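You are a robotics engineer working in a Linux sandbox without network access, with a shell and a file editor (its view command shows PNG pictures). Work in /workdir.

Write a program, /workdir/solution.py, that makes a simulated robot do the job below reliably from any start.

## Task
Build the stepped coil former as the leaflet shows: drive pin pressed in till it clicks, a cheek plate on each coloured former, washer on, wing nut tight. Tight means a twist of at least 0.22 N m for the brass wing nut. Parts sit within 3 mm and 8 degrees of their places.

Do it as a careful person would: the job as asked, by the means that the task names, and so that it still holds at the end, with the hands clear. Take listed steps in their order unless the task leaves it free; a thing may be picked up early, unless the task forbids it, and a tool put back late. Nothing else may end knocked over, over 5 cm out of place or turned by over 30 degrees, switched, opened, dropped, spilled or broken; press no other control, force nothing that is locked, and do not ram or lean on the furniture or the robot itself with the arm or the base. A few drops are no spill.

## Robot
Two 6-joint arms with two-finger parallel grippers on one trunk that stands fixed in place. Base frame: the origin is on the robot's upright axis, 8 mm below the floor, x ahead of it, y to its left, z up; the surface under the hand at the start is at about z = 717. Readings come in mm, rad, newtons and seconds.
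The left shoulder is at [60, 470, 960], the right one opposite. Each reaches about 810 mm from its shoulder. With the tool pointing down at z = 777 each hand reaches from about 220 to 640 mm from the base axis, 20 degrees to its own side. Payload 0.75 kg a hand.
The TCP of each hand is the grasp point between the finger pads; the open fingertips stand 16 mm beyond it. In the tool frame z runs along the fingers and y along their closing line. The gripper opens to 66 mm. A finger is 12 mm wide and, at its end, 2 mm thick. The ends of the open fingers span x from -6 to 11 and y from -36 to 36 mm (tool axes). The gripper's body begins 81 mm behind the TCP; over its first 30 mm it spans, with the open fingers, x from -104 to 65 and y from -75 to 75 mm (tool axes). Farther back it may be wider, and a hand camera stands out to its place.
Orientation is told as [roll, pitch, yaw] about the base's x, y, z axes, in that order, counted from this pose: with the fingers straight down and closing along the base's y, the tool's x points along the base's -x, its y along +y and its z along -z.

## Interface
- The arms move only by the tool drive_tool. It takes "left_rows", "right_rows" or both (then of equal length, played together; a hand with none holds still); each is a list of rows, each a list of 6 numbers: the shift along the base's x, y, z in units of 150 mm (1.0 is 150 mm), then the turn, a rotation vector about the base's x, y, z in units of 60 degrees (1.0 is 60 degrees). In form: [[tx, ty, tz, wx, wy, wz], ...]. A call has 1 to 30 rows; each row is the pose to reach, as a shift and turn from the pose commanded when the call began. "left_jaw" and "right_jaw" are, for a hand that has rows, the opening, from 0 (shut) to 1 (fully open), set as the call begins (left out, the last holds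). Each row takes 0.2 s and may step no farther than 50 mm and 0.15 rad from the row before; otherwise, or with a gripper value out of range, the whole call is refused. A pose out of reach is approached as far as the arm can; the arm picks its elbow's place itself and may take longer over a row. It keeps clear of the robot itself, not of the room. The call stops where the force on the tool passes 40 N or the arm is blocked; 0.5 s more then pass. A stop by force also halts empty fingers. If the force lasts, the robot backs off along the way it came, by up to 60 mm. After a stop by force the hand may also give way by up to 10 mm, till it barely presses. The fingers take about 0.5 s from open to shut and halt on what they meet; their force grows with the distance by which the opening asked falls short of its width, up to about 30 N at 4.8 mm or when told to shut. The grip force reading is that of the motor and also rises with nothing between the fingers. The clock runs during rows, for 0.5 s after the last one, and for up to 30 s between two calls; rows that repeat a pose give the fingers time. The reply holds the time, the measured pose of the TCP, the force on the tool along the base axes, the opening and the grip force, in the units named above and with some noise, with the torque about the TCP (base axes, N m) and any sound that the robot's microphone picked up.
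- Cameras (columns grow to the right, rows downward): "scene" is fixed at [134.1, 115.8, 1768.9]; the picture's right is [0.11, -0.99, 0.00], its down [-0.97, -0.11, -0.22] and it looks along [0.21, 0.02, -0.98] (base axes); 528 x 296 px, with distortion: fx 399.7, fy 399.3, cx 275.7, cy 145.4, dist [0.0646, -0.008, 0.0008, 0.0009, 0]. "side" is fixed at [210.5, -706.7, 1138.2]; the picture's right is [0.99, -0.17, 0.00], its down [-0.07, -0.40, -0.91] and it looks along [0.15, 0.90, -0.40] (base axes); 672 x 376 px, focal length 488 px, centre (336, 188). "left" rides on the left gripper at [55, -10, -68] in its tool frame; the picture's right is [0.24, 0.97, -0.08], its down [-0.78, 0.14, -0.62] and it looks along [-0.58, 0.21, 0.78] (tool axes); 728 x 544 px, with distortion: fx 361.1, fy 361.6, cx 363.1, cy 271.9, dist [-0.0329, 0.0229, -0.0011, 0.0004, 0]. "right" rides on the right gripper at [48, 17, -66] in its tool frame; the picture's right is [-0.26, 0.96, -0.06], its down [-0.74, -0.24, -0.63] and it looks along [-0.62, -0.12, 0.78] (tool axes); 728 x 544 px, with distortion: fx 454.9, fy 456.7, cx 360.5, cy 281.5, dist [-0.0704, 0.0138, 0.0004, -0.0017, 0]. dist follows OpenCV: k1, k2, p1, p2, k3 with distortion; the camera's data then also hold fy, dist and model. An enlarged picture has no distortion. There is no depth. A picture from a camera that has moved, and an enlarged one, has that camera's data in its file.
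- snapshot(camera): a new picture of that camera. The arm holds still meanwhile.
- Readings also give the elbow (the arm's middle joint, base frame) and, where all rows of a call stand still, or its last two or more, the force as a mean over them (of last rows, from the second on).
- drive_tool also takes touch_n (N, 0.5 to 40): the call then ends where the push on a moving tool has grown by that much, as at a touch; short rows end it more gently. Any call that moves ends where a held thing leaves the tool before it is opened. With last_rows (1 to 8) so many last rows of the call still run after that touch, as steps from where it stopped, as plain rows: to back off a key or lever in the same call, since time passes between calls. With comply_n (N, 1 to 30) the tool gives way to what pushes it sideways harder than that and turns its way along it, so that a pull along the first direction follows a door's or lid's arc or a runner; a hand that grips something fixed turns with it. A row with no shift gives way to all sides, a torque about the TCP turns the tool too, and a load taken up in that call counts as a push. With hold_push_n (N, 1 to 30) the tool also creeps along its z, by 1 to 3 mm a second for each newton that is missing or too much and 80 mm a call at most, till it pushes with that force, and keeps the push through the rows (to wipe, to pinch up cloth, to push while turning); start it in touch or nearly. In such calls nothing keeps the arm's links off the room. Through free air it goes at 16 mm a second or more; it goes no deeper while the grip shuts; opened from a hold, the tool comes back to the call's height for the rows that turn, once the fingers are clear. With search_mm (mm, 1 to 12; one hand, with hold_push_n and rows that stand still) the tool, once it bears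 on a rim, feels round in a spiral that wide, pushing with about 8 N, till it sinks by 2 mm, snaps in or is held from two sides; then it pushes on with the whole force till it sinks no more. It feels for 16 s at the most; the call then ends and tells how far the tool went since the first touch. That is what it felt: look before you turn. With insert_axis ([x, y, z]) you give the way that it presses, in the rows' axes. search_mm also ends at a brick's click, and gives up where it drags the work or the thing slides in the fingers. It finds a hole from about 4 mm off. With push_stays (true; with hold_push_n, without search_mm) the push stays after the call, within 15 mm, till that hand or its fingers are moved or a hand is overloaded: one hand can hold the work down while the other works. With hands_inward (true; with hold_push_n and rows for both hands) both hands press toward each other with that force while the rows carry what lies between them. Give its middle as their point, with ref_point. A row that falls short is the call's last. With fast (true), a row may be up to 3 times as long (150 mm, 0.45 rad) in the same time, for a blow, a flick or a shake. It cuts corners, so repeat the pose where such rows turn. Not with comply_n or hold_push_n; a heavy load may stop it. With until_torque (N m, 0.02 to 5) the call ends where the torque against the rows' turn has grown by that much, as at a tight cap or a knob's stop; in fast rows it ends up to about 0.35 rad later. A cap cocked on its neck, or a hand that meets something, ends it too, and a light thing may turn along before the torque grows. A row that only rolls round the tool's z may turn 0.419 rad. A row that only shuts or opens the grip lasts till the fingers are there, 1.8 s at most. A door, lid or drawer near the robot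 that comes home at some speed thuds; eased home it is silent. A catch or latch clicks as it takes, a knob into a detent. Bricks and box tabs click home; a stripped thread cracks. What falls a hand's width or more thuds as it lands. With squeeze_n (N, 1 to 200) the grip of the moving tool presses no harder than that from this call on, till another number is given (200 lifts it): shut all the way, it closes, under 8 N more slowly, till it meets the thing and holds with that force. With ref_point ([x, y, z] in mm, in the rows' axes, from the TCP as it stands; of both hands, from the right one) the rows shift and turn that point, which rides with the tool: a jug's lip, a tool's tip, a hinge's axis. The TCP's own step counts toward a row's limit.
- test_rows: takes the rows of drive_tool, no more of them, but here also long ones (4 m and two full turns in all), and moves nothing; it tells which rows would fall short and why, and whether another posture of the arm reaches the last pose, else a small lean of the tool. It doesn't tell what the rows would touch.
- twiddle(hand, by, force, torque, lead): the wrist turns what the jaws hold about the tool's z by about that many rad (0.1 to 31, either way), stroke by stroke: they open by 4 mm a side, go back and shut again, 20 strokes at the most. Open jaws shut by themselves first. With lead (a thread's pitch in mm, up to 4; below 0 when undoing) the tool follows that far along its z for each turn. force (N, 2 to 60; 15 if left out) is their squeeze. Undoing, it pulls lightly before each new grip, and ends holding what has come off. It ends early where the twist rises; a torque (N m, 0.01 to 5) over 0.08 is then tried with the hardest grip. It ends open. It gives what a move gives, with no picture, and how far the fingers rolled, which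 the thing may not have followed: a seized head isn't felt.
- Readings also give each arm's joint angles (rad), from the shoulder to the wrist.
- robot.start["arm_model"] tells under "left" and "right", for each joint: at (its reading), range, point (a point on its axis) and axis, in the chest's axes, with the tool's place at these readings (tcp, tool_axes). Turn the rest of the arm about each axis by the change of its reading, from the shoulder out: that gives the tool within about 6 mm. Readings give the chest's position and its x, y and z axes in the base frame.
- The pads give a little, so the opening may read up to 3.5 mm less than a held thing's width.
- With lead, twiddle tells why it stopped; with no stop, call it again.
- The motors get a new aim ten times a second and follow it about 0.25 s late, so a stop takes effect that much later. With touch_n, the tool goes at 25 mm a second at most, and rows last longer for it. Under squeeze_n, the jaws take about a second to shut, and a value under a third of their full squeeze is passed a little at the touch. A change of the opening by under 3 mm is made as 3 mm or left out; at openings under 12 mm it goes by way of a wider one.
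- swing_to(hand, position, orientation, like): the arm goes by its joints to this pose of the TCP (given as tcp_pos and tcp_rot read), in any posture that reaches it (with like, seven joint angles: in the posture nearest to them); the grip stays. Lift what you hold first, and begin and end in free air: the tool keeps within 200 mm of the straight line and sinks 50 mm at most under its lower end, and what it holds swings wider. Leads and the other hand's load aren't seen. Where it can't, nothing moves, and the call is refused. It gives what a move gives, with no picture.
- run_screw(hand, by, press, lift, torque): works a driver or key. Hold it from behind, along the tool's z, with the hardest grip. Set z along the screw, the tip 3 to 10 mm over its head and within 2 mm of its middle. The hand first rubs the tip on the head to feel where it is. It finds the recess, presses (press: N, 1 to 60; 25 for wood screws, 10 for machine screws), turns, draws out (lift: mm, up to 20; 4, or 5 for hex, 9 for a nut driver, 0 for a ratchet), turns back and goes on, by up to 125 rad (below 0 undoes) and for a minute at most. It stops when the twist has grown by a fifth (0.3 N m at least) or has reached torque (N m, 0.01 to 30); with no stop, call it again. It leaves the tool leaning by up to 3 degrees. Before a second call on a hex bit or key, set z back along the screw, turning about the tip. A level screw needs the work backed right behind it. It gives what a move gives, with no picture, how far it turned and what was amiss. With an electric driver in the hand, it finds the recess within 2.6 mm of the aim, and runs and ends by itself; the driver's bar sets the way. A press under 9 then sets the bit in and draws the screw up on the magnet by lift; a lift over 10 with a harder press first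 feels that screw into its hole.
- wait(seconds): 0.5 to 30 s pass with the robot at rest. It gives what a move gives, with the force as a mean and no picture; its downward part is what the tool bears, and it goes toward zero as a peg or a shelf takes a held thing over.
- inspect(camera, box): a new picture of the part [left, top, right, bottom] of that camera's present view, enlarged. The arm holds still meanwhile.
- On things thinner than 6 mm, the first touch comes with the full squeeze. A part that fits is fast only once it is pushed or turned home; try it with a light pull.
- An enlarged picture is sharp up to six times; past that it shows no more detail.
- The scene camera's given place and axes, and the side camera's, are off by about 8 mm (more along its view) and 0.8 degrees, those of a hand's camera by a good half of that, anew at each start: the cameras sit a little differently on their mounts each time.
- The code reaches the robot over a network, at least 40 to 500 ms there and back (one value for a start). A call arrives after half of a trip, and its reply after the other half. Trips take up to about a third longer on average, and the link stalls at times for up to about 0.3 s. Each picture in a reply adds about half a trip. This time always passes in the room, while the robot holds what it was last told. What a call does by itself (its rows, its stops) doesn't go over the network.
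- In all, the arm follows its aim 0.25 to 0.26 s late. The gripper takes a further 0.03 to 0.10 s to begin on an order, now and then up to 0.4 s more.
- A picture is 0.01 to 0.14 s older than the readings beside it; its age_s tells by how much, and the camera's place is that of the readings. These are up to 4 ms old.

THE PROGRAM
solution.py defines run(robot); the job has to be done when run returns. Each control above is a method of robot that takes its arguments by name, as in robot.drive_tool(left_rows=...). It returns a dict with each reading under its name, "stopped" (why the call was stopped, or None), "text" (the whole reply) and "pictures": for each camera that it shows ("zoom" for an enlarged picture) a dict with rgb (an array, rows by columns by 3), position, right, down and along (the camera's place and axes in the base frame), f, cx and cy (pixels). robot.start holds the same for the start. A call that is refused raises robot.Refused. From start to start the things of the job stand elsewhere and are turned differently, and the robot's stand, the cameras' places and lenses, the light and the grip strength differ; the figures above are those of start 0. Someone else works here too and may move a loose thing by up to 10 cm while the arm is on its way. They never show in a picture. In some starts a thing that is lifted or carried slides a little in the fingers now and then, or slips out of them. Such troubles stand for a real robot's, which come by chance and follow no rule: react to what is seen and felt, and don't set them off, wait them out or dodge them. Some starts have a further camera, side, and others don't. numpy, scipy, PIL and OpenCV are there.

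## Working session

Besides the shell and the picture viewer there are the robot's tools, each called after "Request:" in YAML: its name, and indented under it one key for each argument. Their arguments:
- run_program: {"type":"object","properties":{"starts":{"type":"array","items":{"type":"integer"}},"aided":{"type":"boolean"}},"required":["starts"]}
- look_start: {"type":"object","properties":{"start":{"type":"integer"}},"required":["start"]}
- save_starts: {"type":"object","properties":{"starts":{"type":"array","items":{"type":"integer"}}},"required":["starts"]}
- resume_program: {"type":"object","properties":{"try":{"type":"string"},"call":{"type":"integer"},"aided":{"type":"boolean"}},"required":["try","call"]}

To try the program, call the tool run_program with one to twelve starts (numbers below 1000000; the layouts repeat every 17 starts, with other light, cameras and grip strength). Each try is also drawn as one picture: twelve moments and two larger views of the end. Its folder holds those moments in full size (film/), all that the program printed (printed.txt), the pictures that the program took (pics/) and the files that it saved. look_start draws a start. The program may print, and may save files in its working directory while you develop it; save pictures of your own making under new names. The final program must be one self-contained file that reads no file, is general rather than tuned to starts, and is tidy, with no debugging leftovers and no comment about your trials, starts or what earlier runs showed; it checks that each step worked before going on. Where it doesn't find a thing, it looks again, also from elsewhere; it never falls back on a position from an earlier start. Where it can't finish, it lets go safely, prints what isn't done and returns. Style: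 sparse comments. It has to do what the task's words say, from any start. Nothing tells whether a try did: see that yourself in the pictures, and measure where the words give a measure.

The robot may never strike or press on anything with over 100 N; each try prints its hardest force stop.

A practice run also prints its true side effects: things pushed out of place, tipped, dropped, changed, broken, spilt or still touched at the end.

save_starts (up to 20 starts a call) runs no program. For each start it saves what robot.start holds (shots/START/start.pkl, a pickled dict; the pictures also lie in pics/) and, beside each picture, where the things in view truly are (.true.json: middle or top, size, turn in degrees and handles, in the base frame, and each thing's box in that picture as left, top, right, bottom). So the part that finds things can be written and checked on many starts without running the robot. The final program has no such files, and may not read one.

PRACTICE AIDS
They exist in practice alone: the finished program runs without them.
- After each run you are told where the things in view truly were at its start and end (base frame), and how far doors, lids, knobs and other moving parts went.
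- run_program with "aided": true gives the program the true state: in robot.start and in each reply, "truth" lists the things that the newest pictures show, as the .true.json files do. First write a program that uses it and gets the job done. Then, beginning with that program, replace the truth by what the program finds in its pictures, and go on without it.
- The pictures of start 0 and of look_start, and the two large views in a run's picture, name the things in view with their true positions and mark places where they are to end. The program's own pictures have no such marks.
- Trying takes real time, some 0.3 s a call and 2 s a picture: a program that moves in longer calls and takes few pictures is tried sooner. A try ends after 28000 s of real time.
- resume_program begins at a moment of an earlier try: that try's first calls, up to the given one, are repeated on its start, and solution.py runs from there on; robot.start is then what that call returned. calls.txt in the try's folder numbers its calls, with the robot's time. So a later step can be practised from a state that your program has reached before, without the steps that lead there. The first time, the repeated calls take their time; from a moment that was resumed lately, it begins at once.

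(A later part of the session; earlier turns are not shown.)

```bash
cd /workdir && ls && wc -l src/* && cat dev/build.py && cat dev/e16* 2>/dev/null; ls dev
```

```text
dev
pics
resume.txt
runs
shots
solution.py
src
src_031
src_036
src_038
src_044
start0
v
  245 src/p1.py
  216 src/p2.py
  311 src/p3.py
  354 src/p4.py
  268 src/p5.py
  513 src/p6.py
 1907 total
import sys,glob,re
src=''.join(open(f).read() for f in sorted(glob.glob('/workdir/src/p[1-9].py')))
if sys.argv[1]=='final':
    src=''.join(l for l in src.splitlines(True) if '#DEV' not in l)
else:
    src+=open('/workdir/dev/head.py').read()+open(f'/workdir/dev/{sys.argv[1]}.py').read()
    if len(sys.argv)>2: open('/workdir/resume.txt','w').write(' '.join(sys.argv[2:]))
open('/workdir/solution.py','w').write(src); compile(src,'s','exec'); print(len(src.splitlines()),'lines')
def main(j):
    try:
        for a in j.arms: a.lead = np.zeros(6)
        pin = j.every('pin')[0]; j.recover(pin, False); pin.pose = j.mandrel.pose @ j.seat('pin') @ shift(z=30)
        j.persist(pin, 4); note('DONE'); print('DONE')
    finally: j.withdraw()
base.py
build.py
dry.py
e1.py
e10.py
e11.py
e12.py
e13.py
e14.py
e15.py
e16.py
e2.py
e3.py
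e4.py
e5.py
e6.py
e7.py
e8.py
e9.py
ed.py
full.py
head.py
kin0.py
lib.py
mont.py
o.sh
pinlib.py
pins.pkl
pins45.pkl
plot.py
q.py
sh.py
showrec.py
t1.py
t2.py
t3.py
t4.py
t5.py
t6.py
t7.py
t8.py
t9.py
u1.py
u10.py
u11.py
u2.py
u3.py
u4.py
u5.py
u6.py
u7.py
u8.py
u9.py
vis0.py
w1.py
w10.py
w11.py
w12.py
w13.py
w14.py
w15.py
w2.py
w3.py
w30.py
w31.py
w31b.py
w32.py
w33.py
w34.py
w35.py
w36.py
w37.py
w38.py
w4.py
w5.py
w6.py
w7.py
w8.py
w9.py
x1.py
x2.py
x3.py
x4.py
x5.py
x6.py
x7.py
```

Request:
resume_program:
  try: "044_start33"
  call: 165

```text
start 33: the program ran to its end; ended at 747 s after 145 calls; force stops 0; side effects: none; picture: runs/047_start33/film.png
truly, at the start (base frame, mm): mandrel foot middle [384.0, 43.0, 766.0], turned -73.0 degrees; white former middle [347.0, -109.0, 718.0], turned -38.0 degrees; brown cheek plate middle [399.0, 389.0, 722.0], turned 1.0 degrees; blue former middle [269.0, -145.0, 718.0], turned 168.0 degrees; brown cheek plate middle [400.0, 298.0, 722.0], turned 1.0 degrees; green former middle [275.0, -228.0, 718.0], turned 94.0 degrees; brown cheek plate middle [401.0, 207.0, 722.0], turned 1.0 degrees; yellow former middle [412.0, -292.0, 718.0], turned 169.0 degrees; brown cheek plate middle [273.0, 389.0, 722.0], turned -2.0 degrees; red former middle [401.0, -193.0, 718.0], turned 72.0 degrees; brown cheek plate middle [281.0, 293.0, 722.0], turned 9.0 degrees; wide washer middle [278.0, 205.0, 722.0], turned 86.0 degrees; drive pin middle [322.0, -284.0, 758.0], turned 36.0 degrees; brass wing nut middle [295.0, -330.0, 723.0], turned 132.0 degrees; former board middle [336.0, -213.0, 719.0], turned -87.0 degrees; cheek board middle [339.0, 297.0, 712.0], turned -89.0 degrees
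truly, at the end (base frame, mm): mandrel foot middle [312.0, 6.0, 766.0], turned -93.0 degrees; white former middle [348.0, -111.0, 718.0], turned -36.0 degrees; brown cheek plate middle [399.0, 389.0, 722.0], turned 1.0 degrees; blue former middle [269.0, -145.0, 718.0], turned 168.0 degrees; brown cheek plate middle [400.0, 298.0, 722.0], turned 1.0 degrees; green former middle [275.0, -228.0, 718.0], turned 94.0 degrees; brown cheek plate middle [401.0, 207.0, 722.0], turned 1.0 degrees; yellow former middle [412.0, -292.0, 718.0], turned 169.0 degrees; brown cheek plate middle [273.0, 389.0, 722.0], turned -2.0 degrees; red former middle [401.0, -193.0, 718.0], turned 72.0 degrees; brown cheek plate middle [281.0, 293.0, 722.0], turned 9.0 degrees; wide washer middle [278.0, 205.0, 722.0], turned 86.0 degrees; drive pin middle [345.0, -259.0, 715.0], turned 11.0 degrees; brass wing nut middle [295.0, -330.0, 723.0], turned 132.0 degrees; cheek board middle [339.0, 297.0, 712.0], turned -89.0 degrees; former board middle [336.0, -213.0, 719.0], turned -87.0 degrees
e 1508, in install
    self.set_in_place(self.holder())
    ~~~~~~~~~~~~~~~~~^^^^^^^^^^^^^^^
  File "solution.py", line 1732, in set_in_place
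    course = self.start_pin(arm) if thing.kind == 'pin' else self.start_on_post(arm)
             ~~~~~~~~~~~~~~^^^^^
  File "solution.py", line 1690, in start_pin
    course = self.approach(arm, 60)
  File "solution.py", line 1682, in approach
    pic = self.check_load(arm)
  File "solution.py", line 1316, in check_load
    raise Trouble(f'the {NAMES[arm.load.kind]} sits askew in the fingers')
<run_path>.Trouble: the drive pin sits askew in the fingers
```

```bash
cd /workdir && cat runs/047_start33/printed.txt | head -60; cat runs/047_start33/notes.txt | cut -c1-220 | head -120; ls runs/047_start33 runs/047_start33/pics | head -120
```

```text
e 1508, in install
    self.set_in_place(self.holder())
    ~~~~~~~~~~~~~~~~~^^^^^^^^^^^^^^^
  File "solution.py", line 1732, in set_in_place
    course = self.start_pin(arm) if thing.kind == 'pin' else self.start_on_post(arm)
             ~~~~~~~~~~~~~~^^^^^
  File "solution.py", line 1690, in start_pin
    course = self.approach(arm, 60)
  File "solution.py", line 1682, in approach
    pic = self.check_load(arm)
  File "solution.py", line 1316, in check_load
    raise Trouble(f'the {NAMES[arm.load.kind]} sits askew in the fingers')
<run_path>.Trouble: the drive pin sits askew in the fingers

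52 spot mandrel [310.62   6.15 733.63] [0.97, 0.97, 0.97, 0.97, 0.97, 0.97]
52 FOUND mandrel [310.62   6.15 733.63] 0.002 0.968
61 spot pin [314.42 -44.14 797.58] [0.57, 0.57, 0.57, 0.56, 0.56, 0.56]
67 spot lying pin [287.27 -60.48 734.  ] [0.6, 0.6, 0.6, 0.6, 0.6, 0.6]
67 FOUND lying pin [287.27 -60.48 734.  ] 0.274 0.603
68 plan lying pin 0.859 right tilt -0.0 19.9 0 10
70    settle [ 0.19  0.71 -0.55]
71 refresh pin 0.614 0.733 [ 0.83 -1.53 -0.69 -0.08  0.56 -1.55]
71    settle [  2.41   5.47 -46.75]
73 refresh pin 0.576 0.8 [-0.01 -0.71  0.76 -0.23  0.14  0.05]
74    settle [-0.28 -2.85 -6.15]
75    settle [-0.36  1.22 -0.51]
76    settle [-0.2   0.81 -0.31]
77 at grip [ 0.25  0.53 -0.19]
77    settle [-0.19 -0.57  0.19]
78 width 4.3 5.9
80 place 0.152 [ 341.   -204.    715.64] 1.571
84 held lying pin 0.824 0.567 [-2.46  0.32 -3.21 -0.01 -8.09  0.41] w 4.6
84    settle [-1.5   3.3  -9.85]
85    settle [ 0.47 -1.17 -1.16]
87 put [0.45 0.57 1.33] [-6.1 -4.1 12.1] 4.6
96 spot lying pin [ 342.73 -201.43  720.61] [0.75, 0.74, 0.74, 0.73, 0.73, 0.73]
102 spot lying pin [ 343.08 -200.15  717.33] [0.63, 0.63, 0.63, 0.63, 0.63, 0.63]
102 FOUND lying pin [ 343.08 -200.15  717.33] 0.009 0.632
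103 plan lying pin 6.407 right tilt -0.5 19.9 0 10
106    settle [-0.98 -0.32  0.98]
107 refresh pin 0.817 1.0 [ 0.23 -0.41 -0.61  0.01  0.01  0.63]
107    settle [ -1.47 -21.63 -42.47]
109 refresh pin 0.808 1.0 [-0.1  -0.02  0.04 -0.01  0.   -0.03]
110    settle [ 1.09  1.58 -7.97]
111    settle [ 0.67 -0.92 -0.58]
112    settle [-0.2   0.26 -0.08]
113 at grip [-0.57  1.42  1.4 ]
113    settle [ 0.59 -1.43 -1.4 ]
114    settle [-0.35 -0.3  -1.09]
115 width 4.6 5.9
117 held pin 0.81 0.4 [-0.1  -0.03  0.   -0.01  0.53  0.  ] w 4.6
123 held pin 0.756 0.39 [ 0.   -0.   -0.   -0.    0.31  0.  ] w 4.6
123 refresh mandrel 1.0 0.192 [ 0.79 -0.05 -0.79  0.   -0.01 -0.08]
128 witness 0.828 0.971 [-0.58  0.08  0.84  0.06  0.12  0.28] -0.915
129 held pin 0.827 0.657 [-0.38 -0.01 -2.59  0.   -0.13  0.  ] w 4.6
130    settle [-12.24  17.95 -54.46]
131    settle [-12.24  17.95 -54.46]
132    settle [-12.24  17.95 -54.46]
133    settle [-12.24  17.95 -54.46]
134    settle [-12.24  17.84 -54.46]
137    offered [-13.6   16.95  57.86] [ 0.1 -3.7  4. ]
140    push 5 [-12.98  21.85 161.25]
140 TRY pin 0 [-13.1   17.33  57.43] [-12.98  21.85 161.25] [-0.4 -2.1  1.1]
143 witness 0.837 0.971 [-0.52  0.14  0.94  0.02  0.12  0.28] -0.894
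144 held pin 0.347 0.694 [ 5.34  0.    2.04  0.   -1.38  0.  ] w 4.6
144 TROUBLE the drive pin sits askew in the fingers
152 spot mandrel [310.65   5.98 733.04] [0.95, 0.95, 0.95, 0.95, 0.95, 0.95]
152 FOUND mandrel [310.65   5.98 733.04] 0.003 0.954
153 held pin 0.508 0.625 [ 48.4    0.01   6.84   0.   -16.84   0.  ] w 4.6
157 held pin 0.75 0.118 [-39.42  -0.     5.22  -0.    15.3    0.  ] w 4.6
157 refresh mandrel 0.953 0.541 [ 0.89  0.12  1.04 -0.01  0.12 -0.45]
162 witness 0.83 0.966 [-0.22  0.2  -0.12  0.11  0.02  0.43] -0.515
163 held pin 0.38 1.0 [17.07  0.01 -4.3   0.   -5.95  0.  ] w 4.6
163 TROUBLE the drive pin sits askew in the fingers
171 spot mandrel [310.72   6.05 733.25] [0.96, 0.96, 0.96, 0.96, 0.96, 0.96]
171 FOUND mandrel [310.72   6.05 733.25] 0.002 0.959
172 held pin 0.448 1.0 [ 57.4   -0.02  12.28  -0.01 -24.15  -0.  ] w 4.6
172 TROUBLE the drive pin sits askew in the fingers
178 spot mandrel [310.59   6.   733.29] [0.96, 0.96, 0.96, 0.96, 0.96, 0.96]
178 FOUND mandrel [310.59   6.   733.29] 0.003 0.962
179 held pin 0.448 1.0 [ 57.39  -0.02  12.27  -0.01 -24.16  -0.  ] w 4.6
179 TROUBLE the drive pin sits askew in the fingers
182 place 0.194 [ 353.   -300.    804.63] 1.571
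185 held pin 0.556 0.176 [ 2.3  -0.   -3.54 -0.   -0.55  0.  ] w 4.6
185    settle [ -0.19  -0.55 -15.73]
186    settle [-0.25  0.51  0.67]
187 put [ 0.62 -1.3  -1.97] [-0.3  0.8  1.9] 4.6
188 SOUND thud
191 Traceback (most recent call last):
  File "solution.py", line 1954, in run
    main(restore(robot, Job) if robot.start.get('clock', 1) > 0 else Job(robot))
    ~~~~^^^^^^^^^^^^^^^^^^^^^^^^^^^^^^^^^^^^^^^^^^^^^^^^^^^^^^^^^^^^^^^^^^^^^^^^
  File "solution.py", line 1963, in main
    j.persist(pin, 4); note('DONE'); print('DONE')
    ~~~~~~~~~^^^^^^^^
  File "solution.py", line 1476, in persist
    return self.install(thing)
           ~~~~~~~~~~~~^^^^^^^
  File "solution.py", line 1508, in install
    self.set_in_place(self.holder())
    ~~~~~~~~~~~~~~~~~^^^^^^^^^^^^^^^
  File "solution.py", line 1732, in set_in_place
    course = self.start_pin(arm) if thing.kind == 'pin' else self.start_on_post(arm)
             ~~~~~~~~~~~~~~^^^^^
  File "solution.py", line 1690, in start_pin
    course = self.approach(arm, 60)
  File "solution.py", line 1682, in approach
    pic = self.check_load(arm)
  File "solution.py", line 1316, in check_load
    raise Trouble(f'the {NAMES[arm.load.kind]} sits askew in the fingers')
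<run_path>.Trouble: the drive pin sits askew in the fingers

191 END t 746.6 cpu 71.981
runs/047_start33:
calls.txt
film
film.png
log.pkl
notes.txt
pics
printed.txt
solution.py

runs/047_start33/pics:
199_zoom.json
199_zoom.png
201_zoom.json
201_zoom.png
203_zoom.json
203_zoom.png
205_zoom.json
205_zoom.png
211_zoom.json
211_zoom.png
213_zoom.json
213_zoom.png
215_zoom.json
215_zoom.png
218_zoom.json
218_zoom.png
220_zoom.json
220_zoom.png
222_zoom.json
222_zoom.png
227_zoom.json
227_zoom.png
229_zoom.json
229_zoom.png
240_zoom.json
240_zoom.png
249_zoom.json
249_zoom.png
251_zoom.json
251_zoom.png
253_zoom.json
253_zoom.png
256_zoom.json
256_zoom.png
258_zoom.json
258_zoom.png
260_zoom.json
260_zoom.png
266_zoom.json
266_zoom.png
268_zoom.json
268_zoom.png
276_zoom.json
276_zoom.png
283_zoom.json
283_zoom.png
288_zoom.json
288_zoom.png
289_zoom.json
289_zoom.png
304_zoom.json
304_zoom.png
305_zoom.json
305_zoom.png
310_zoom.json
310_zoom.png
312_zoom.json
312_zoom.png
314_zoom.json
314_zoom.png
315_zoom.json
315_zoom.png
320_zoom.json
320_zoom.png
325_zoom.json
325_zoom.png
326_zoom.json
326_zoom.png
330_zoom.json
330_zoom.png
333_zoom.json
333_zoom.png
335_zoom.json
335_zoom.png
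336_zoom.json
336_zoom.png
338_zoom.json
338_zoom.png
340_zoom.json
340_zoom.png
342_zoom.json
342_zoom.png
343_zoom.json
343_zoom.png
349_zoom.json
349_zoom.png
```

```bash
cd /workdir && cat src/p1.py src/p4.py
```

```text
"""Builds the stepped coil former: drive pin, formers and cheek plates, washer, wing nut.

Lengths are in mm and poses are 4x4 matrices. Things are located by fitting their edges in the
hand cameras' pictures; the same fits calibrate the arms, whose readings are some degrees off.
"""
from collections import Counter, namedtuple
from contextlib import suppress
from copy import copy
from functools import lru_cache
from itertools import product

import cv2
import numpy as np
from numpy.linalg import inv, norm
from scipy.spatial.transform import Rotation

PI = np.pi
UP = np.array([0.0, 0.0, 1.0])
DOWNWARD = np.diag([-1.0, 1.0, -1.0, 1.0])
OPEN = 66.0
TIP = 16.1
PAD_X = 3.2
BODY_FRONT = 175.0

# Nominal length, width, corner radius and height; all things share one measured scale.
SIZES = {
    'white': (88, 46, 19.3, 12), 'blue': (81, 41, 17.2, 12), 'green': (74, 36, 15.1, 12),
    'yellow': (67, 31, 13.0, 12), 'red': (60, 26, 10.9, 12), 'cheek': (100, 56, 16, 4),
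    'washer': (30, 30, 15, 3), 'nut': (50, 21, 10, 12), 'pin': (6, 6, 3, 94),
    'block': (26, 26, 3, 22), 'mandrel': (130, 100, 12, 30), 'lying nut': (22, 50, 5, 7),
    'lying pin': (94, 6, 2, 3.5),
}
FORMERS = ('white', 'blue', 'green', 'yellow', 'red')
HUES = {'red': 0, 'yellow': 48, 'green': 130, 'blue': 220}
NAMES = {**{kind: kind + ' former' for kind in FORMERS}, 'cheek': 'cheek plate', 'washer': 'washer',
         'nut': 'wing nut', 'pin': 'drive pin', 'mandrel': 'mandrel'}
WING = ((8.9, 1.1), (16.1, 10.2), (22.2, 10.2), (24.7, 2.9), (20.4, -4.6), (11, -9.9))
PIN_X, PIN_TOP, POST_TOP = 20.0, 80.0, 95.7


# ---------------------------------------------------------------- poses

def unit(v):
    v = np.asarray(v, float)
    return v / (norm(v, axis=-1, keepdims=True) + 1e-12)


def shift(x=0.0, y=0.0, z=0.0):
    T = np.eye(4)
    T[:3, 3] = x, y, z
    return T


def turn(x=0.0, y=0.0, z=0.0):
    T = np.eye(4)
    T[:3, :3] = cv2.Rodrigues(np.array([x, y, z], float))[0]
    return T


def exp6(d):
    return shift(*d[:3]) @ turn(*d[3:])


def log6(T):
    return np.r_[T[:3, 3], Rotation.from_matrix(T[:3, :3]).as_rotvec()]


def at(T):
    return T[:3, 3].copy()


def carry(T, points):
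    return np.asarray(points, float) @ T[:3, :3].T + T[:3, 3]


def gap6(A, B):
    """Shift and turn from pose B to pose A, along the base axes."""
    return np.r_[at(A) - at(B), log6(A @ inv(B))[3:]]


def heading(T):
    return np.arctan2(T[1, 0], T[0, 0])


def lean(T):
    return np.arccos(min(abs(T[2, 2]), 1.0))


def level(T):
    return shift(*at(T)) @ turn(z=heading(T))


def wrap(angle, period=2 * PI):
    return (angle + period / 2) % period - period / 2


def apart(A, B):
    return norm(A[:2, 3] - B[:2, 3])


def facing_like(T, other):
    return T if abs(wrap(heading(T) - heading(other))) < PI / 2 else T @ turn(z=PI)


# ---------------------------------------------------------------- shapes

# A row of lines: point, tangent, wall, tube radius. A lower edge's wall is the outward normal of
# the side above it times its height. A row of solids: x, length, width, corner, bottom, top.
Shape = namedtuple('Shape', 'lines solids')


def edges(points, tangents, wall=(0, 0, 0), tube=0.0):
    columns = (points, tangents, wall, [tube])
    return np.hstack([np.broadcast_to(c, (len(points), np.shape(c)[-1])) for c in columns])


def line(p, q, n, **more):
    p, q = np.array(p, float), np.array(q, float)
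    return edges(p + np.outer((np.arange(n) + 0.5) / n, q - p), unit(q - p), **more)


def ring(r, z, x=0.0, n=24, wall=0.0):
    a = (np.arange(n) + 0.5) * 2 * PI / n
    out = np.c_[np.cos(a), np.sin(a), 0 * a]
    return edges(r * out + [x, 0, z], np.cross(UP, out), wall * out)


def rod(r, bottom, top, x=0.0, n=12):
    return np.vstack([line((x, 0, bottom), (x, 0, top), n, tube=t) for t in (r, -r)])


def outline(length, width, r, z, wall=0.0):
    corners = []
    for k, (sx, sy) in enumerate([(1, 1), (-1, 1), (-1, -1), (1, -1)]):
        a = (k + np.arange(5) / 4) * PI / 2
        x, y = sx * (length / 2 - r) + r * np.cos(a), sy * (width / 2 - r) + r * np.sin(a)
        corners += list(np.c_[x, y, 0 * a + z])
    return np.vstack([line(p, q, int(np.clip(norm(q - p) / 3.5, 2, 14)), wall=wall * np.cross(unit(q - p), UP))
                      for p, q in zip(corners, corners[1:] + corners[:1])])


def plate(kind, z=0.0):
    length, width, r, height = SIZES[kind]
    if kind == 'washer':
        lines = [ring(r, z, n=48), ring(r, z - height, wall=height), ring(5.5, z, n=32)]
    else:
        lines = [outline(length, width, r, z), outline(length, width, r, z - height, height)[::2],
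                 ring(5.3, z), ring(3.3, z, PIN_X, 16), ring(3.3, z, -PIN_X, 16)]
    return lines, [(0, length, width, r, z - height, z)]


def wing_nut():
    lines = [ring(9, 0, n=40), ring(5.3, 0, n=32), ring(10.55, -12, n=32, wall=24)]
    for sx, sy in product((1, -1), repeat=2):
        rim = np.array([(x * sx, 1.6 * sy, z) for x, z in WING])
        lines += [line(rim[0], rim[1], 8), line(rim[1], rim[2], 6)]
        lines += [line(p, q, 5, wall=(0, 10 * sy, 0)) for p, q in zip(rim[2:], rim[3:])]
    return lines, [(0, 18, 18, 9, -12, 0)]


# The nut's frame about the point between its wing tips, halfway between the two ways in which it lies.
ON_SIDE = turn(z=PI / 2) @ turn(1.93) @ shift(z=-2.9)


def lying_nut():
    lines = []
    for r, z, facing in ((9, 0, 10), (10.55, -12, -10)):
        face = np.vstack([ring(r, z, n=32)[18:30], ring(5.3, z, n=12)])
        face[:, 8] = facing
        lines += [ring(r, z, n=32)[2:14], face]
    for side in (1, -1):
        rim = np.array([(x * side, 1.6, z) for x, z in WING])
        lines += [line(p, q, 7) for p, q in zip(rim, rim[1:])]
    points, tangents, walls = np.split(np.vstack(lines)[:, :9], 3, 1) @ ON_SIDE[:3, :3].T
    return [edges(points + at(ON_SIDE), tangents, walls)], []


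def mandrel(stack):
    lines = [outline(100, 58, 16, 0), outline(100, 58, 16, -14, 14)[::2], outline(129, 99, 11.6, -15.5)[::2],
             ring(3.93, POST_TOP, n=32)]
    solids = [(0, 100, 58, 16, -14, 0), (0, 10, 10, 5, 0, POST_TOP)]
    z = 0
    for kind in stack[1:]:
        z += SIZES[kind][3]
        more = plate(kind, z)
        lines, solids = lines + more[0], solids + more[1]
    lines.append(rod(5, z + 3, POST_TOP - 2))
    if stack:
        solids.append((PIN_X, 6, 6, 3, 0, PIN_TOP))
    else:
        lines.append(ring(3.05, 0, x=PIN_X))
    return lines, solids


@lru_cache(maxsize=None)
def shape(kind, scale, stack=()):
    """The edges of a thing, about the middle of its top face (of the mandrel: of its foot's)."""
    if kind == 'mandrel':
        lines, solids = mandrel(stack)
    elif kind == 'nut':
        lines, solids = wing_nut()
    elif kind == 'lying nut':
        lines, solids = lying_nut()
    elif kind == 'block':
        lines, solids = [outline(26, 26, 3, 0), ring(3.2, 0)], [(0, 26, 26, 3, -22, 0)]
    elif kind in ('pin', 'held pin'):
        tip = [ring(3, -93, n=56, wall=94)] if kind == 'held pin' else []
        lines, solids = [rod(3, -92, -2, n=30), ring(1.9, 0, n=20), *tip], [(0, 6, 6, 3, -94, 0)]
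    elif kind == 'lying pin':
        sides = [line((-45, 0, 0), (45, 0, 0), 24, tube=r) for r in (3, -3)]
        lines, solids = sides + [line((x, -2, 0), (x, 2, 0), 6) for x in (47, -47)], []
    else:
        lines, solids = plate(kind)
    return Shape(np.vstack(lines) * np.r_[[scale] * 3, [1] * 6, scale], np.array(solids) * scale)


def finger_corners(opening, side, height):
    inner, outer = opening / 2 + 0.094 * height, opening / 2 + 1.68 + 0.435 * height
    back, front = -1.6 - 0.347 * height, 8.44 + 0.202 * height
    return np.array([(x, side * y, TIP - height) for x in (back, front) for y in (inner, outer)])


def fingers(opening):
    lines = []
    for side in (1, -1):
        tip, low, high = (finger_corners(opening, side, h) for h in (0, 22, 30))
        lines += [line(tip[0], tip[2], 8), line(tip[0], high[0], 16), line(tip[3], low[3], 16)]
    return Shape(np.vstack(lines), [])


def outside(points, length, width, r):
    """Distance of points from a rounded rectangle, negative within it."""
    d = np.abs(points[..., :2]) - [length / 2 - r, width / 2 - r]
    return norm(np.maximum(d, 0), axis=-1) + np.minimum(d.max(-1), 0) - r


def hidden(points, eye, solids):
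    out = np.zeros(len(points), bool)
    slope = (eye - points) / np.maximum(eye[2] - points[:, 2:], 1)
    for x, length, width, r, bottom, top in solids:
        under = points[:, 2] < top - 0.5
        rise = np.linspace(np.maximum(bottom - points[under, 2], 0.4), top - points[under, 2], 12)
        ray = points[under] + rise[..., None] * slope[under] - [x, 0, 0]
        out[under] |= outside(ray, length, width, r).min(0) < -0.45
    return out


# ---------------------------------------------------------------- the bench

LANDMARKS = FORMERS + ('cheek', 'mandrel')
STOCK = {**dict.fromkeys(SIZES, 1), 'cheek': len(FORMERS)}
# Nominal height of each thing's top over the table while it lies ready on its board.
READY = {**dict.fromkeys(FORMERS, 20), 'cheek': 22, 'washer': 21, 'nut': 20, 'lying nut': 7, 'block': 30,
         'mandrel': 30, 'pin': 102}
BOARD = 8.0


class Board(namedtuple('Board', 'pose length width')):
    def rim(self):
        return carry(self.pose, outline(self.length, self.width, 1, 0)[:, :3])

    def distance(self, T):
        return outside(at(inv(self.pose) @ T), self.length, self.width, 1)


class Thing:
    """A part; its form is its kind, unless it has fallen over."""

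    def __init__(self, kind, pose, known=True):
        self.kind, self.form, self.pose, self.known = kind, kind, pose, known

    def seen_as(self, f):
        self.form, self.pose, self.known = f.form or self.kind, f.pose, True

    def grip_frame(self):
        return level(self.pose) if self.form == 'lying nut' else self.pose


class Bench:
    """Knows where things are, and looks for them."""

    def __init__(self, robot):
        self.robot = robot
        self.arms = [Arm(robot, 'left'), Arm(robot, 'right')]
        self.scale, self.table = 0.97, 712.0
        self.things, self.boards, self.stack = [], [], ()

    def shape(self, kind):
        return shape(kind, self.scale, self.stack if kind == 'mandrel' else ())

    def every(self, kind):
        return [thing for thing in self.things if thing.kind == kind]

    @property
    def mandrel(self):
        return self.every('mandrel')[0]

    def seat(self, kind):
        """Where the next thing belongs, in the mandrel's frame."""
        if kind == 'pin':
            return shift(PIN_X * self.scale, 0, PIN_TOP * self.scale)
        return shift(z=self.scale * sum(SIZES[k][3] for k in self.stack[1:] + (kind,)))

    def other(self, arm):
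        return self.arms[arm is self.arms[0]]

    def cruise(self, arm):
        """The height at which the hand and its load pass over the post."""
        hang = TIP + (78 if arm.load and arm.load.form == 'pin' else 8)
        return self.table + (READY['mandrel'] + POST_TOP) * self.scale + hang + 18

    def park(self, arm):
        place = shift(arm.shoulder[0] + 250, arm.shoulder[1] + 20 * arm.out, self.table + 270) @ DOWNWARD
        if norm(at(place) - at(arm.pose())) > 40:
            arm.travel(place, self.cruise(arm))

    def make_way(self, arm, goal):
        other = self.other(arm)
        if min(apart(other.pose(), T) for T in (goal, arm.pose())) < 380 or other.pose()[1, 3] * other.out < 150:
            self.park(other)

    def go(self, arm, goal, **options):
        self.make_way(arm, goal)
        arm.travel(goal, self.cruise(arm), **options)

    def look(self, arm):
        pic = arm.look()
        arm.cover_fingers(pic)
        return pic

    def hull(self, kind):
        length, width, r, height = np.array(SIZES[kind]) * self.scale
        return np.vstack([outline(length, width, 0.99 * r, z)[:, :3] for z in (0, -height)])

    def cover_load(self, pic):
        arm = pic.arm
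        if arm.load:
            pic.cover(carry(inv(arm.mount) @ arm.held, self.hull(arm.load.form)))
        return pic

    def viewpoint(self, arm, place, roll, distance=270, sway=0.0, tilts=(0.3, 0.1, -0.1, -0.35)):
        """A pose from which the hand's camera looks down on a place, as steeply as the arm allows."""
        spot = at(arm.mount) + distance * unit([-0.42, -arm.mount[1, 3] / 83, 1])
        yaw = np.arctan2(place[1] - arm.shoulder[1], place[0] - arm.shoulder[0]) + roll
        for tilt, short in product(tilts, (0, 0.12)):
            x, y = place[:2] + short * (arm.shoulder[:2] - place[:2])
            T = shift(x, y, self.table + 20) @ turn(z=yaw) @ turn(sway, tilt) @ DOWNWARD @ shift(*-spot)
            if 200 < T[0, 3] < max(place[0] + 40, 480) and arm.joints(T) is not None:
                return T
        return None

    def middle_of(self, pic):
        ray = pic.cam[:3, :3] @ [0, -0.25 if pic.arm else 0, 1]
        return (at(pic.cam) + ray * (self.table - pic.cam[2, 3]) / ray[2])[:2]

    def right_colour(self, kind, pic, T):
        """Whether a plate seen at T has its own colour; their outlines differ little."""
        if kind not in FORMERS + ('cheek',):
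            return True
        uv = pic.pixels(carry(inv(pic.cam) @ T, self.hull(kind) * [0.72, 0.72, 0]))
        if not pic.shows(uv).any():
            return False
        rgb = np.median(pic.sample(uv[None, pic.shows(uv)], pic.rgb), 1, keepdims=True)
        hue, saturation, _ = cv2.cvtColor(rgb / 255, cv2.COLOR_RGB2HSV)[0, 0]
        colour = 'white' if saturation < 0.28 else min(HUES, key=lambda name: abs(wrap(hue - HUES[name], 360)))
        return colour in ('red', 'yellow') if kind == 'cheek' else colour == kind

    def landmarks_in(self, pic):
        found, middle = [], self.middle_of(pic)
        for kinds, count, period in ((FORMERS, 2, PI), (['cheek'], 5, PI), (['mandrel'], 1, 2 * PI)):
            models = [self.shape(kind) for kind in kinds]
            top = self.table + READY[kinds[0]] * self.scale
            for kind, model, poses in zip(kinds, models, scan(pic, models, [*middle, top], 220, 2.5, count, period)):
                found += [(kind, fit([pic], model, T, FREE, 6)) for T in poses]
        kept = []
        for kind, f in sorted(found, key=lambda item: -item[1].quality):
            alone = all(apart(f.pose, g.pose) > 20 for _, g in kept)
            if alone and f.quality > 0.8 and f.shown > 0.7 and self.right_colour(kind, pic, f.pose):
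                kept.append((kind, f))
        return kept

    def sighting(self, pic, thing, f):
        seen = inv(pic.cam) @ f.pose
        seen[:3, 3] /= self.scale
        return Sighting(pic, thing, seen, f.info)

    def adjust(self, pics, sightings):
        self.scale, marks, misses = calibrate(self.arms, sightings, self.scale)
        note('cal', len(sightings), self.scale, np.median(np.abs(misses), 0) * [1, 1, 1, 57, 57, 57])  #DEV
        for thing, T in marks.items():
            thing.pose = T
        self.table = np.median([T[2, 3] - READY[thing.kind] * self.scale for thing, T in marks.items()])
        for pic in pics:
            pic.cam = pic.arm.pose(pic.q) @ pic.arm.mount

    def survey(self):
        """Looks over the bench from many sides, calibrates both arms and lists the things."""
        pics, sightings = [], []
        for arm in self.arms:
            far = 430 if arm.out > 0 else -270
            ys = np.linspace(far, 70, 4)
            views = [(350, ys[0], 0, 290, 0), (350, ys[1], -0.9, 260, 0.2), (380, ys[2], -1.9, 280, -0.1),
                     (330, ys[1], -2.5, 230, 0), (330, ys[2], -0.6, 230, -0.2), (380, ys[3], 0, 280, 0),
                     (380, ys[2], 0.7, 260, 0.2), (380, ys[0], 1.5, 270, -0.2), (340, ys[1], 2.4, 280, 0.1),
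                     (350, ys[3], 1.0, 260, 0)]
            own = []
            for x, y, *how in views:
                T = self.viewpoint(arm, np.array([x, y]), *how)
                if T is not None:
                    self.go(arm, T, opening=OPEN)
                    own.append(arm.look())
            arm.find_mount(own)
            for pic in own:
                arm.cover_fingers(pic)
                pic.cam = arm.pose(pic.q) @ arm.mount
                pics.append(pic)
                found = self.landmarks_in(pic)
                for kind, f in found:
                    known = [thing for thing in self.every(kind) if apart(thing.pose, f.pose) < 35]
                    if not known:
                        self.things.append(Thing(kind, f.pose))
                    sightings.append(self.sighting(pic, (known or self.things)[-1], f))
                if found:
                    self.adjust(pics, sightings)
        sightings = []
        for pic, thing in product(pics, self.things):
            f = fit([pic], self.shape(thing.kind), thing.pose, FREE, 1.5)
            if f.quality > 0.8 and f.shown > 0.7:
                sightings.append(self.sighting(pic, thing, f))
        if min(sum(o.pic.arm is arm for o in sightings) for arm in self.arms) < 8:
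            raise Trouble('too few parts are in view')
        self.adjust(pics, sightings)
        counts, self.things = Counter(o.mark for o in reversed(sightings)), []
        for thing, count in counts.items():
            mistaken = any(n > count and apart(other.pose, thing.pose) < 20 for other, n in counts.items())
            if not mistaken and thing.pose[2, 3] > self.table and len(self.every(thing.kind)) < STOCK[thing.kind]:
                self.things.append(thing)
        self.list_the_rest(pics)
        for pic in pics: show('survey', pic, [(self.shape(t.kind), t.pose) for t in self.things] + [(Shape(outline(*b[1:], 1, 0), []), b.pose) for b in self.boards])  #DEV
        note('table', self.table, [(t.kind, at(t.pose).round().tolist(), t.known) for t in self.things], [np.r_[at(b.pose), b[1:]] for b in self.boards])  #DEV

    def list_the_rest(self, pics):
        """Adds the boards, the small things and whatever the survey has not shown yet."""
        for group, others in ((FORMERS, ('mandrel', 'block', 'nut', 'pin')), (('cheek',), ('washer',))):
            seen = [at(thing.pose) for thing in self.things if thing.kind in group]
            if not seen:
                raise Trouble('a board of parts is not in view')
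            middle = shift(*np.mean(seen, 0))
            self.boards.append(self.board(pics, middle))
            arm = min(self.arms, key=lambda arm: arm.distance(middle))
            for kind in others + group:
                while len(self.every(kind)) < STOCK[kind]:
                    thing = Thing(kind, middle, known=False)
                    self.things.append(thing)
                    f = self.spot(thing, [pic for pic in pics if pic.arm is arm])
                    if self.convincing(thing, f):
                        thing.seen_as(f)

    def board(self, pics, middle):
        """The wooden board round middle, told from the table by its warmer colour."""
        span, top = np.arange(-280, 280, 2.0), self.table + BOARD * self.scale
        grid = np.dstack(np.meshgrid(span + middle[0, 3], span + middle[1, 3], top))
        warmth, voters = np.zeros((2, *grid.shape[:2]))
        for pic in pics:
            uv = pic.pixels(carry(inv(pic.cam), grid))
            red, _, blue = np.moveaxis(pic.sample(uv, pic.rgb), 2, 0)
            warmth += pic.shows(uv) * (red - blue) / (red + blue + 10)
            voters += pic.shows(uv)
        warmth /= np.maximum(voters, 1)
        near = norm(grid - at(middle), axis=2) < 90
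        wood = warmth > (np.median(warmth[near]) + np.percentile(warmth[voters > 0], 40)) / 2
        for thing in self.things:
            if thing.kind in FORMERS:
                wood &= outside(carry(inv(thing.pose), grid), *SIZES[thing.kind][:3]) > 5
        labels = cv2.connectedComponents(cv2.morphologyEx(np.uint8(wood), cv2.MORPH_OPEN, np.ones((7, 7))))[1]
        points = grid[np.isin(labels, labels[near]) & (labels > 0)]
        if not len(points):
            raise Trouble('a board of parts is not in view')
        centre, size, degrees = cv2.minAreaRect(np.float32(points[:, :2]))
        return Board(shift(*centre, top) @ turn(z=np.radians(degrees)), *size)

    def guesses(self, kind, pic):
        """Poses at which a thing might lie in a picture: on a board, on the table or on the post."""
        tops = {READY[kind], SIZES[kind][3] + BOARD}
        areas = [([*self.middle_of(pic), self.table + top * self.scale], 200) for top in tops]
        if self.stack and kind != 'mandrel':
            areas += [(carry(self.mandrel.pose, z * UP), 50) for z in (self.seat(kind)[2, 3], POST_TOP * self.scale)]
        step, period = 1.25 if SIZES[kind][0] < 55 else 2.5, 2 * PI if kind in ('mandrel', 'lying nut') else PI
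        poses = [T for area in areas for T in scan(pic, [self.shape(kind)], *area, step, STOCK[kind] + 1, period)[0]]
        tilts = product((0, 0.2, -0.2), (0.27, -0.27)) if kind == 'lying nut' else [(0, 0)]
        return [T @ turn(*tilt) for tilt, T in product(tilts, poses)]

    def clicked(self):
        return any(sound in arm.heard for arm in self.arms for sound in ('snap', 'click'))

    def pin_in_hole(self, pics):
        """The best fit of the pin as it stands, and may lean, in the mandrel."""
        length = (PIN_TOP + 8) * self.scale
        model = Shape(self.shape('pin').lines + np.r_[length * UP, np.zeros(7)], [])
        pivot = self.mandrel.pose @ self.seat('pin') @ shift(z=4 * (not self.clicked()) - length)
        best = max((fit(pics, model, pivot @ turn(*tilt), (0.3, 0.3, 1, 0.05, 0.05, 0.001), 2)
                    for tilt in product(np.arange(-3, 4) * 0.025, repeat=2)), key=lambda f: f.quality)
        return best._replace(pose=best.pose @ shift(z=length))

    def standing_pins(self, pics):
        middle = [*np.mean([self.middle_of(pic) for pic in pics], 0), self.table + READY['pin'] * self.scale]
        poses = scan_upright(pics, 3 * self.scale, 94 * self.scale, middle, 330, 10)
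        return [fit(pics, self.shape('pin'), T, FLAT, 2) for T in poses if apart(T, self.mandrel.pose) > 40]

    def lying_pins(self, pics):
        radius, length, fits = 3 * self.scale, 94 * self.scale, []
        for pic in pics:
            streaks = scan_lying(pic, radius, length, [*self.middle_of(pic), self.table], 200)
            for T, (height, slant) in product(streaks, [(3, 0), *product((11, 20, 30), (0, 0.25, -0.25))]):
                lift = (at(pic.cam) - at(T)) * height / (pic.cam - T)[2, 3]
                f = fit(pics, self.shape('lying pin'), shift(*lift) @ T @ turn(y=slant), (9, 9, 9, 0.001, 0.2, 0.2), 6)
                for x in sorted(range(-20, 21, 2), key=abs) if f.quality > 0.35 else ():
                    likeness = gleam(pics, *(at(f.pose @ shift(x + end * length)) for end in (0.5, -0.5)), radius)
                    fits.append(f._replace(pose=f.pose @ shift(x), quality=(f.quality + likeness) / 2, form='lying pin'))
        return fits

    def resting(self, form, pics):
        model, fits = self.shape(form), []
        for pic in pics:
            for T in self.guesses(form, pic):
                alone = fit([pic], model, T, FREE, 4)
                if alone.quality > 0.45 and self.right_colour(form, pic, alone.pose):
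                    starts = (T, FLAT), (level(alone.pose), FLAT), (alone.pose, FREE)
                    fits += [fit(pics, model, *start, 2)._replace(form=form) for start in starts]
        return fits

    def spot(self, thing, pics, place=None):
        """The best fit of a thing to all the pictures together, which may be those of one place."""
        kind = thing.kind
        if kind == 'pin':
            fits = self.standing_pins(pics) + [self.pin_in_hole(pics)]
            fits = [f for f in fits if place is None or apart(f.pose, place) < 130] + self.lying_pins(pics)
        else:
            fits = self.resting(kind, pics)
        if kind == 'nut':
            fits += self.resting('lying nut', pics)
        fits = [f for f in fits if f.shown > 0.7 and f.pose[2, 3] > self.table - 4
                and self.near_boards(f.pose, kind) and self.vacant(thing, f.pose)]
        best = max(fits, key=lambda f: f.quality - 0.03 * (lean(f.pose) > 0.01), default=Fit(thing.pose, 0, 0, None))
        note('spot', best.form or kind, at(best.pose), sorted([round(float(f.quality), 2) for f in fits])[::-1][:6])  #DEV
        show('spot ' + kind, pics[-1], [(self.shape(best.form or kind), best.pose)])  #DEV
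        return best

    def convincing(self, thing, f):
        """Whether a fit leaves no doubt; bare metal and things on the post show fewer of their edges."""
        if thing.kind in ('pin', 'mandrel'):
            return f.quality > 0.6
        return f.quality > (0.65 if apart(f.pose, self.mandrel.pose) < 5 else 0.75)

    def near_boards(self, T, kind):
        return min(board.distance(T) for board in self.boards) < (230 if kind == 'mandrel' else 140)

    def vacant(self, thing, T):
        """Whether no other thing is known to be at T."""
        others = [other for other in self.things if other.known and other is not thing]
        if thing.kind == 'pin':
            return True
        if self.mandrel in others and apart(T, self.mandrel.pose) < 30:
            return (inv(self.mandrel.pose @ self.seat(thing.kind)) @ T)[2, 3] > -2.5
        return all(norm(at(T) - at(other.pose)) > 10 for other in others)

    def look_around(self, place, distance=290, **how):
        """Pictures of a place from up to three sides."""
        arm, pics = min(self.arms, key=lambda arm: arm.distance(place) + 150 * bool(arm.load)), []
        distance += 60 * bool(arm.load)
        views = [self.viewpoint(arm, at(place), roll, distance, **how) for roll in (0, 0.8, -0.8, 1.6, -1.6, 2.3, -2.3)]
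        views = [T for T in views if T is not None][:3]
        for T in sorted(views, key=lambda T: arm.joints(T)[5], reverse=bool(arm.q[5] > 0)):
            self.go(arm, T, opening=None if arm.load else OPEN)
            pics.append(self.cover_load(self.look(arm)))
        return pics

    def search(self, thing, place):
        """The best fit of a thing round a place; what may be the pin is looked at from the sides as well."""
        pics = self.look_around(place)
        f = self.spot(thing, pics, place) if len(pics) > 1 else Fit(thing.pose, 0, 0, None)
        if thing.kind == 'pin' and f.quality > 0.45:
            f = self.spot(thing, pics[:1] + self.look_around(f.pose, 270, tilts=(-0.1, -0.35)), f.pose)
        return f

    def find(self, thing):
        """Looks for a thing where it was last, then around there, then all over the bench."""
        last, fits = shift(*np.clip(at(thing.pose)[:2], [220, -450], [520, 600])), []
        places = [shift(x, y) for x, y in product((220, 340, 460), range(-450, 650, 150))]
        places = [place for place in places if self.near_boards(place, thing.kind)]
        for place in [last] + sorted(places, key=lambda place: abs(apart(place, last) - 90)):
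            fits.append(self.search(thing, place))
            if self.convincing(thing, fits[-1]):
                break
        best = max(fits, key=lambda f: f.quality + self.convincing(thing, f))
        if best.quality < 0.55:
            raise Missing(f'the {NAMES[thing.kind]} is nowhere to be seen')
        thing.seen_as(best)
        note('FOUND', thing.form, at(thing.pose), lean(thing.pose), best.quality)  #DEV
```

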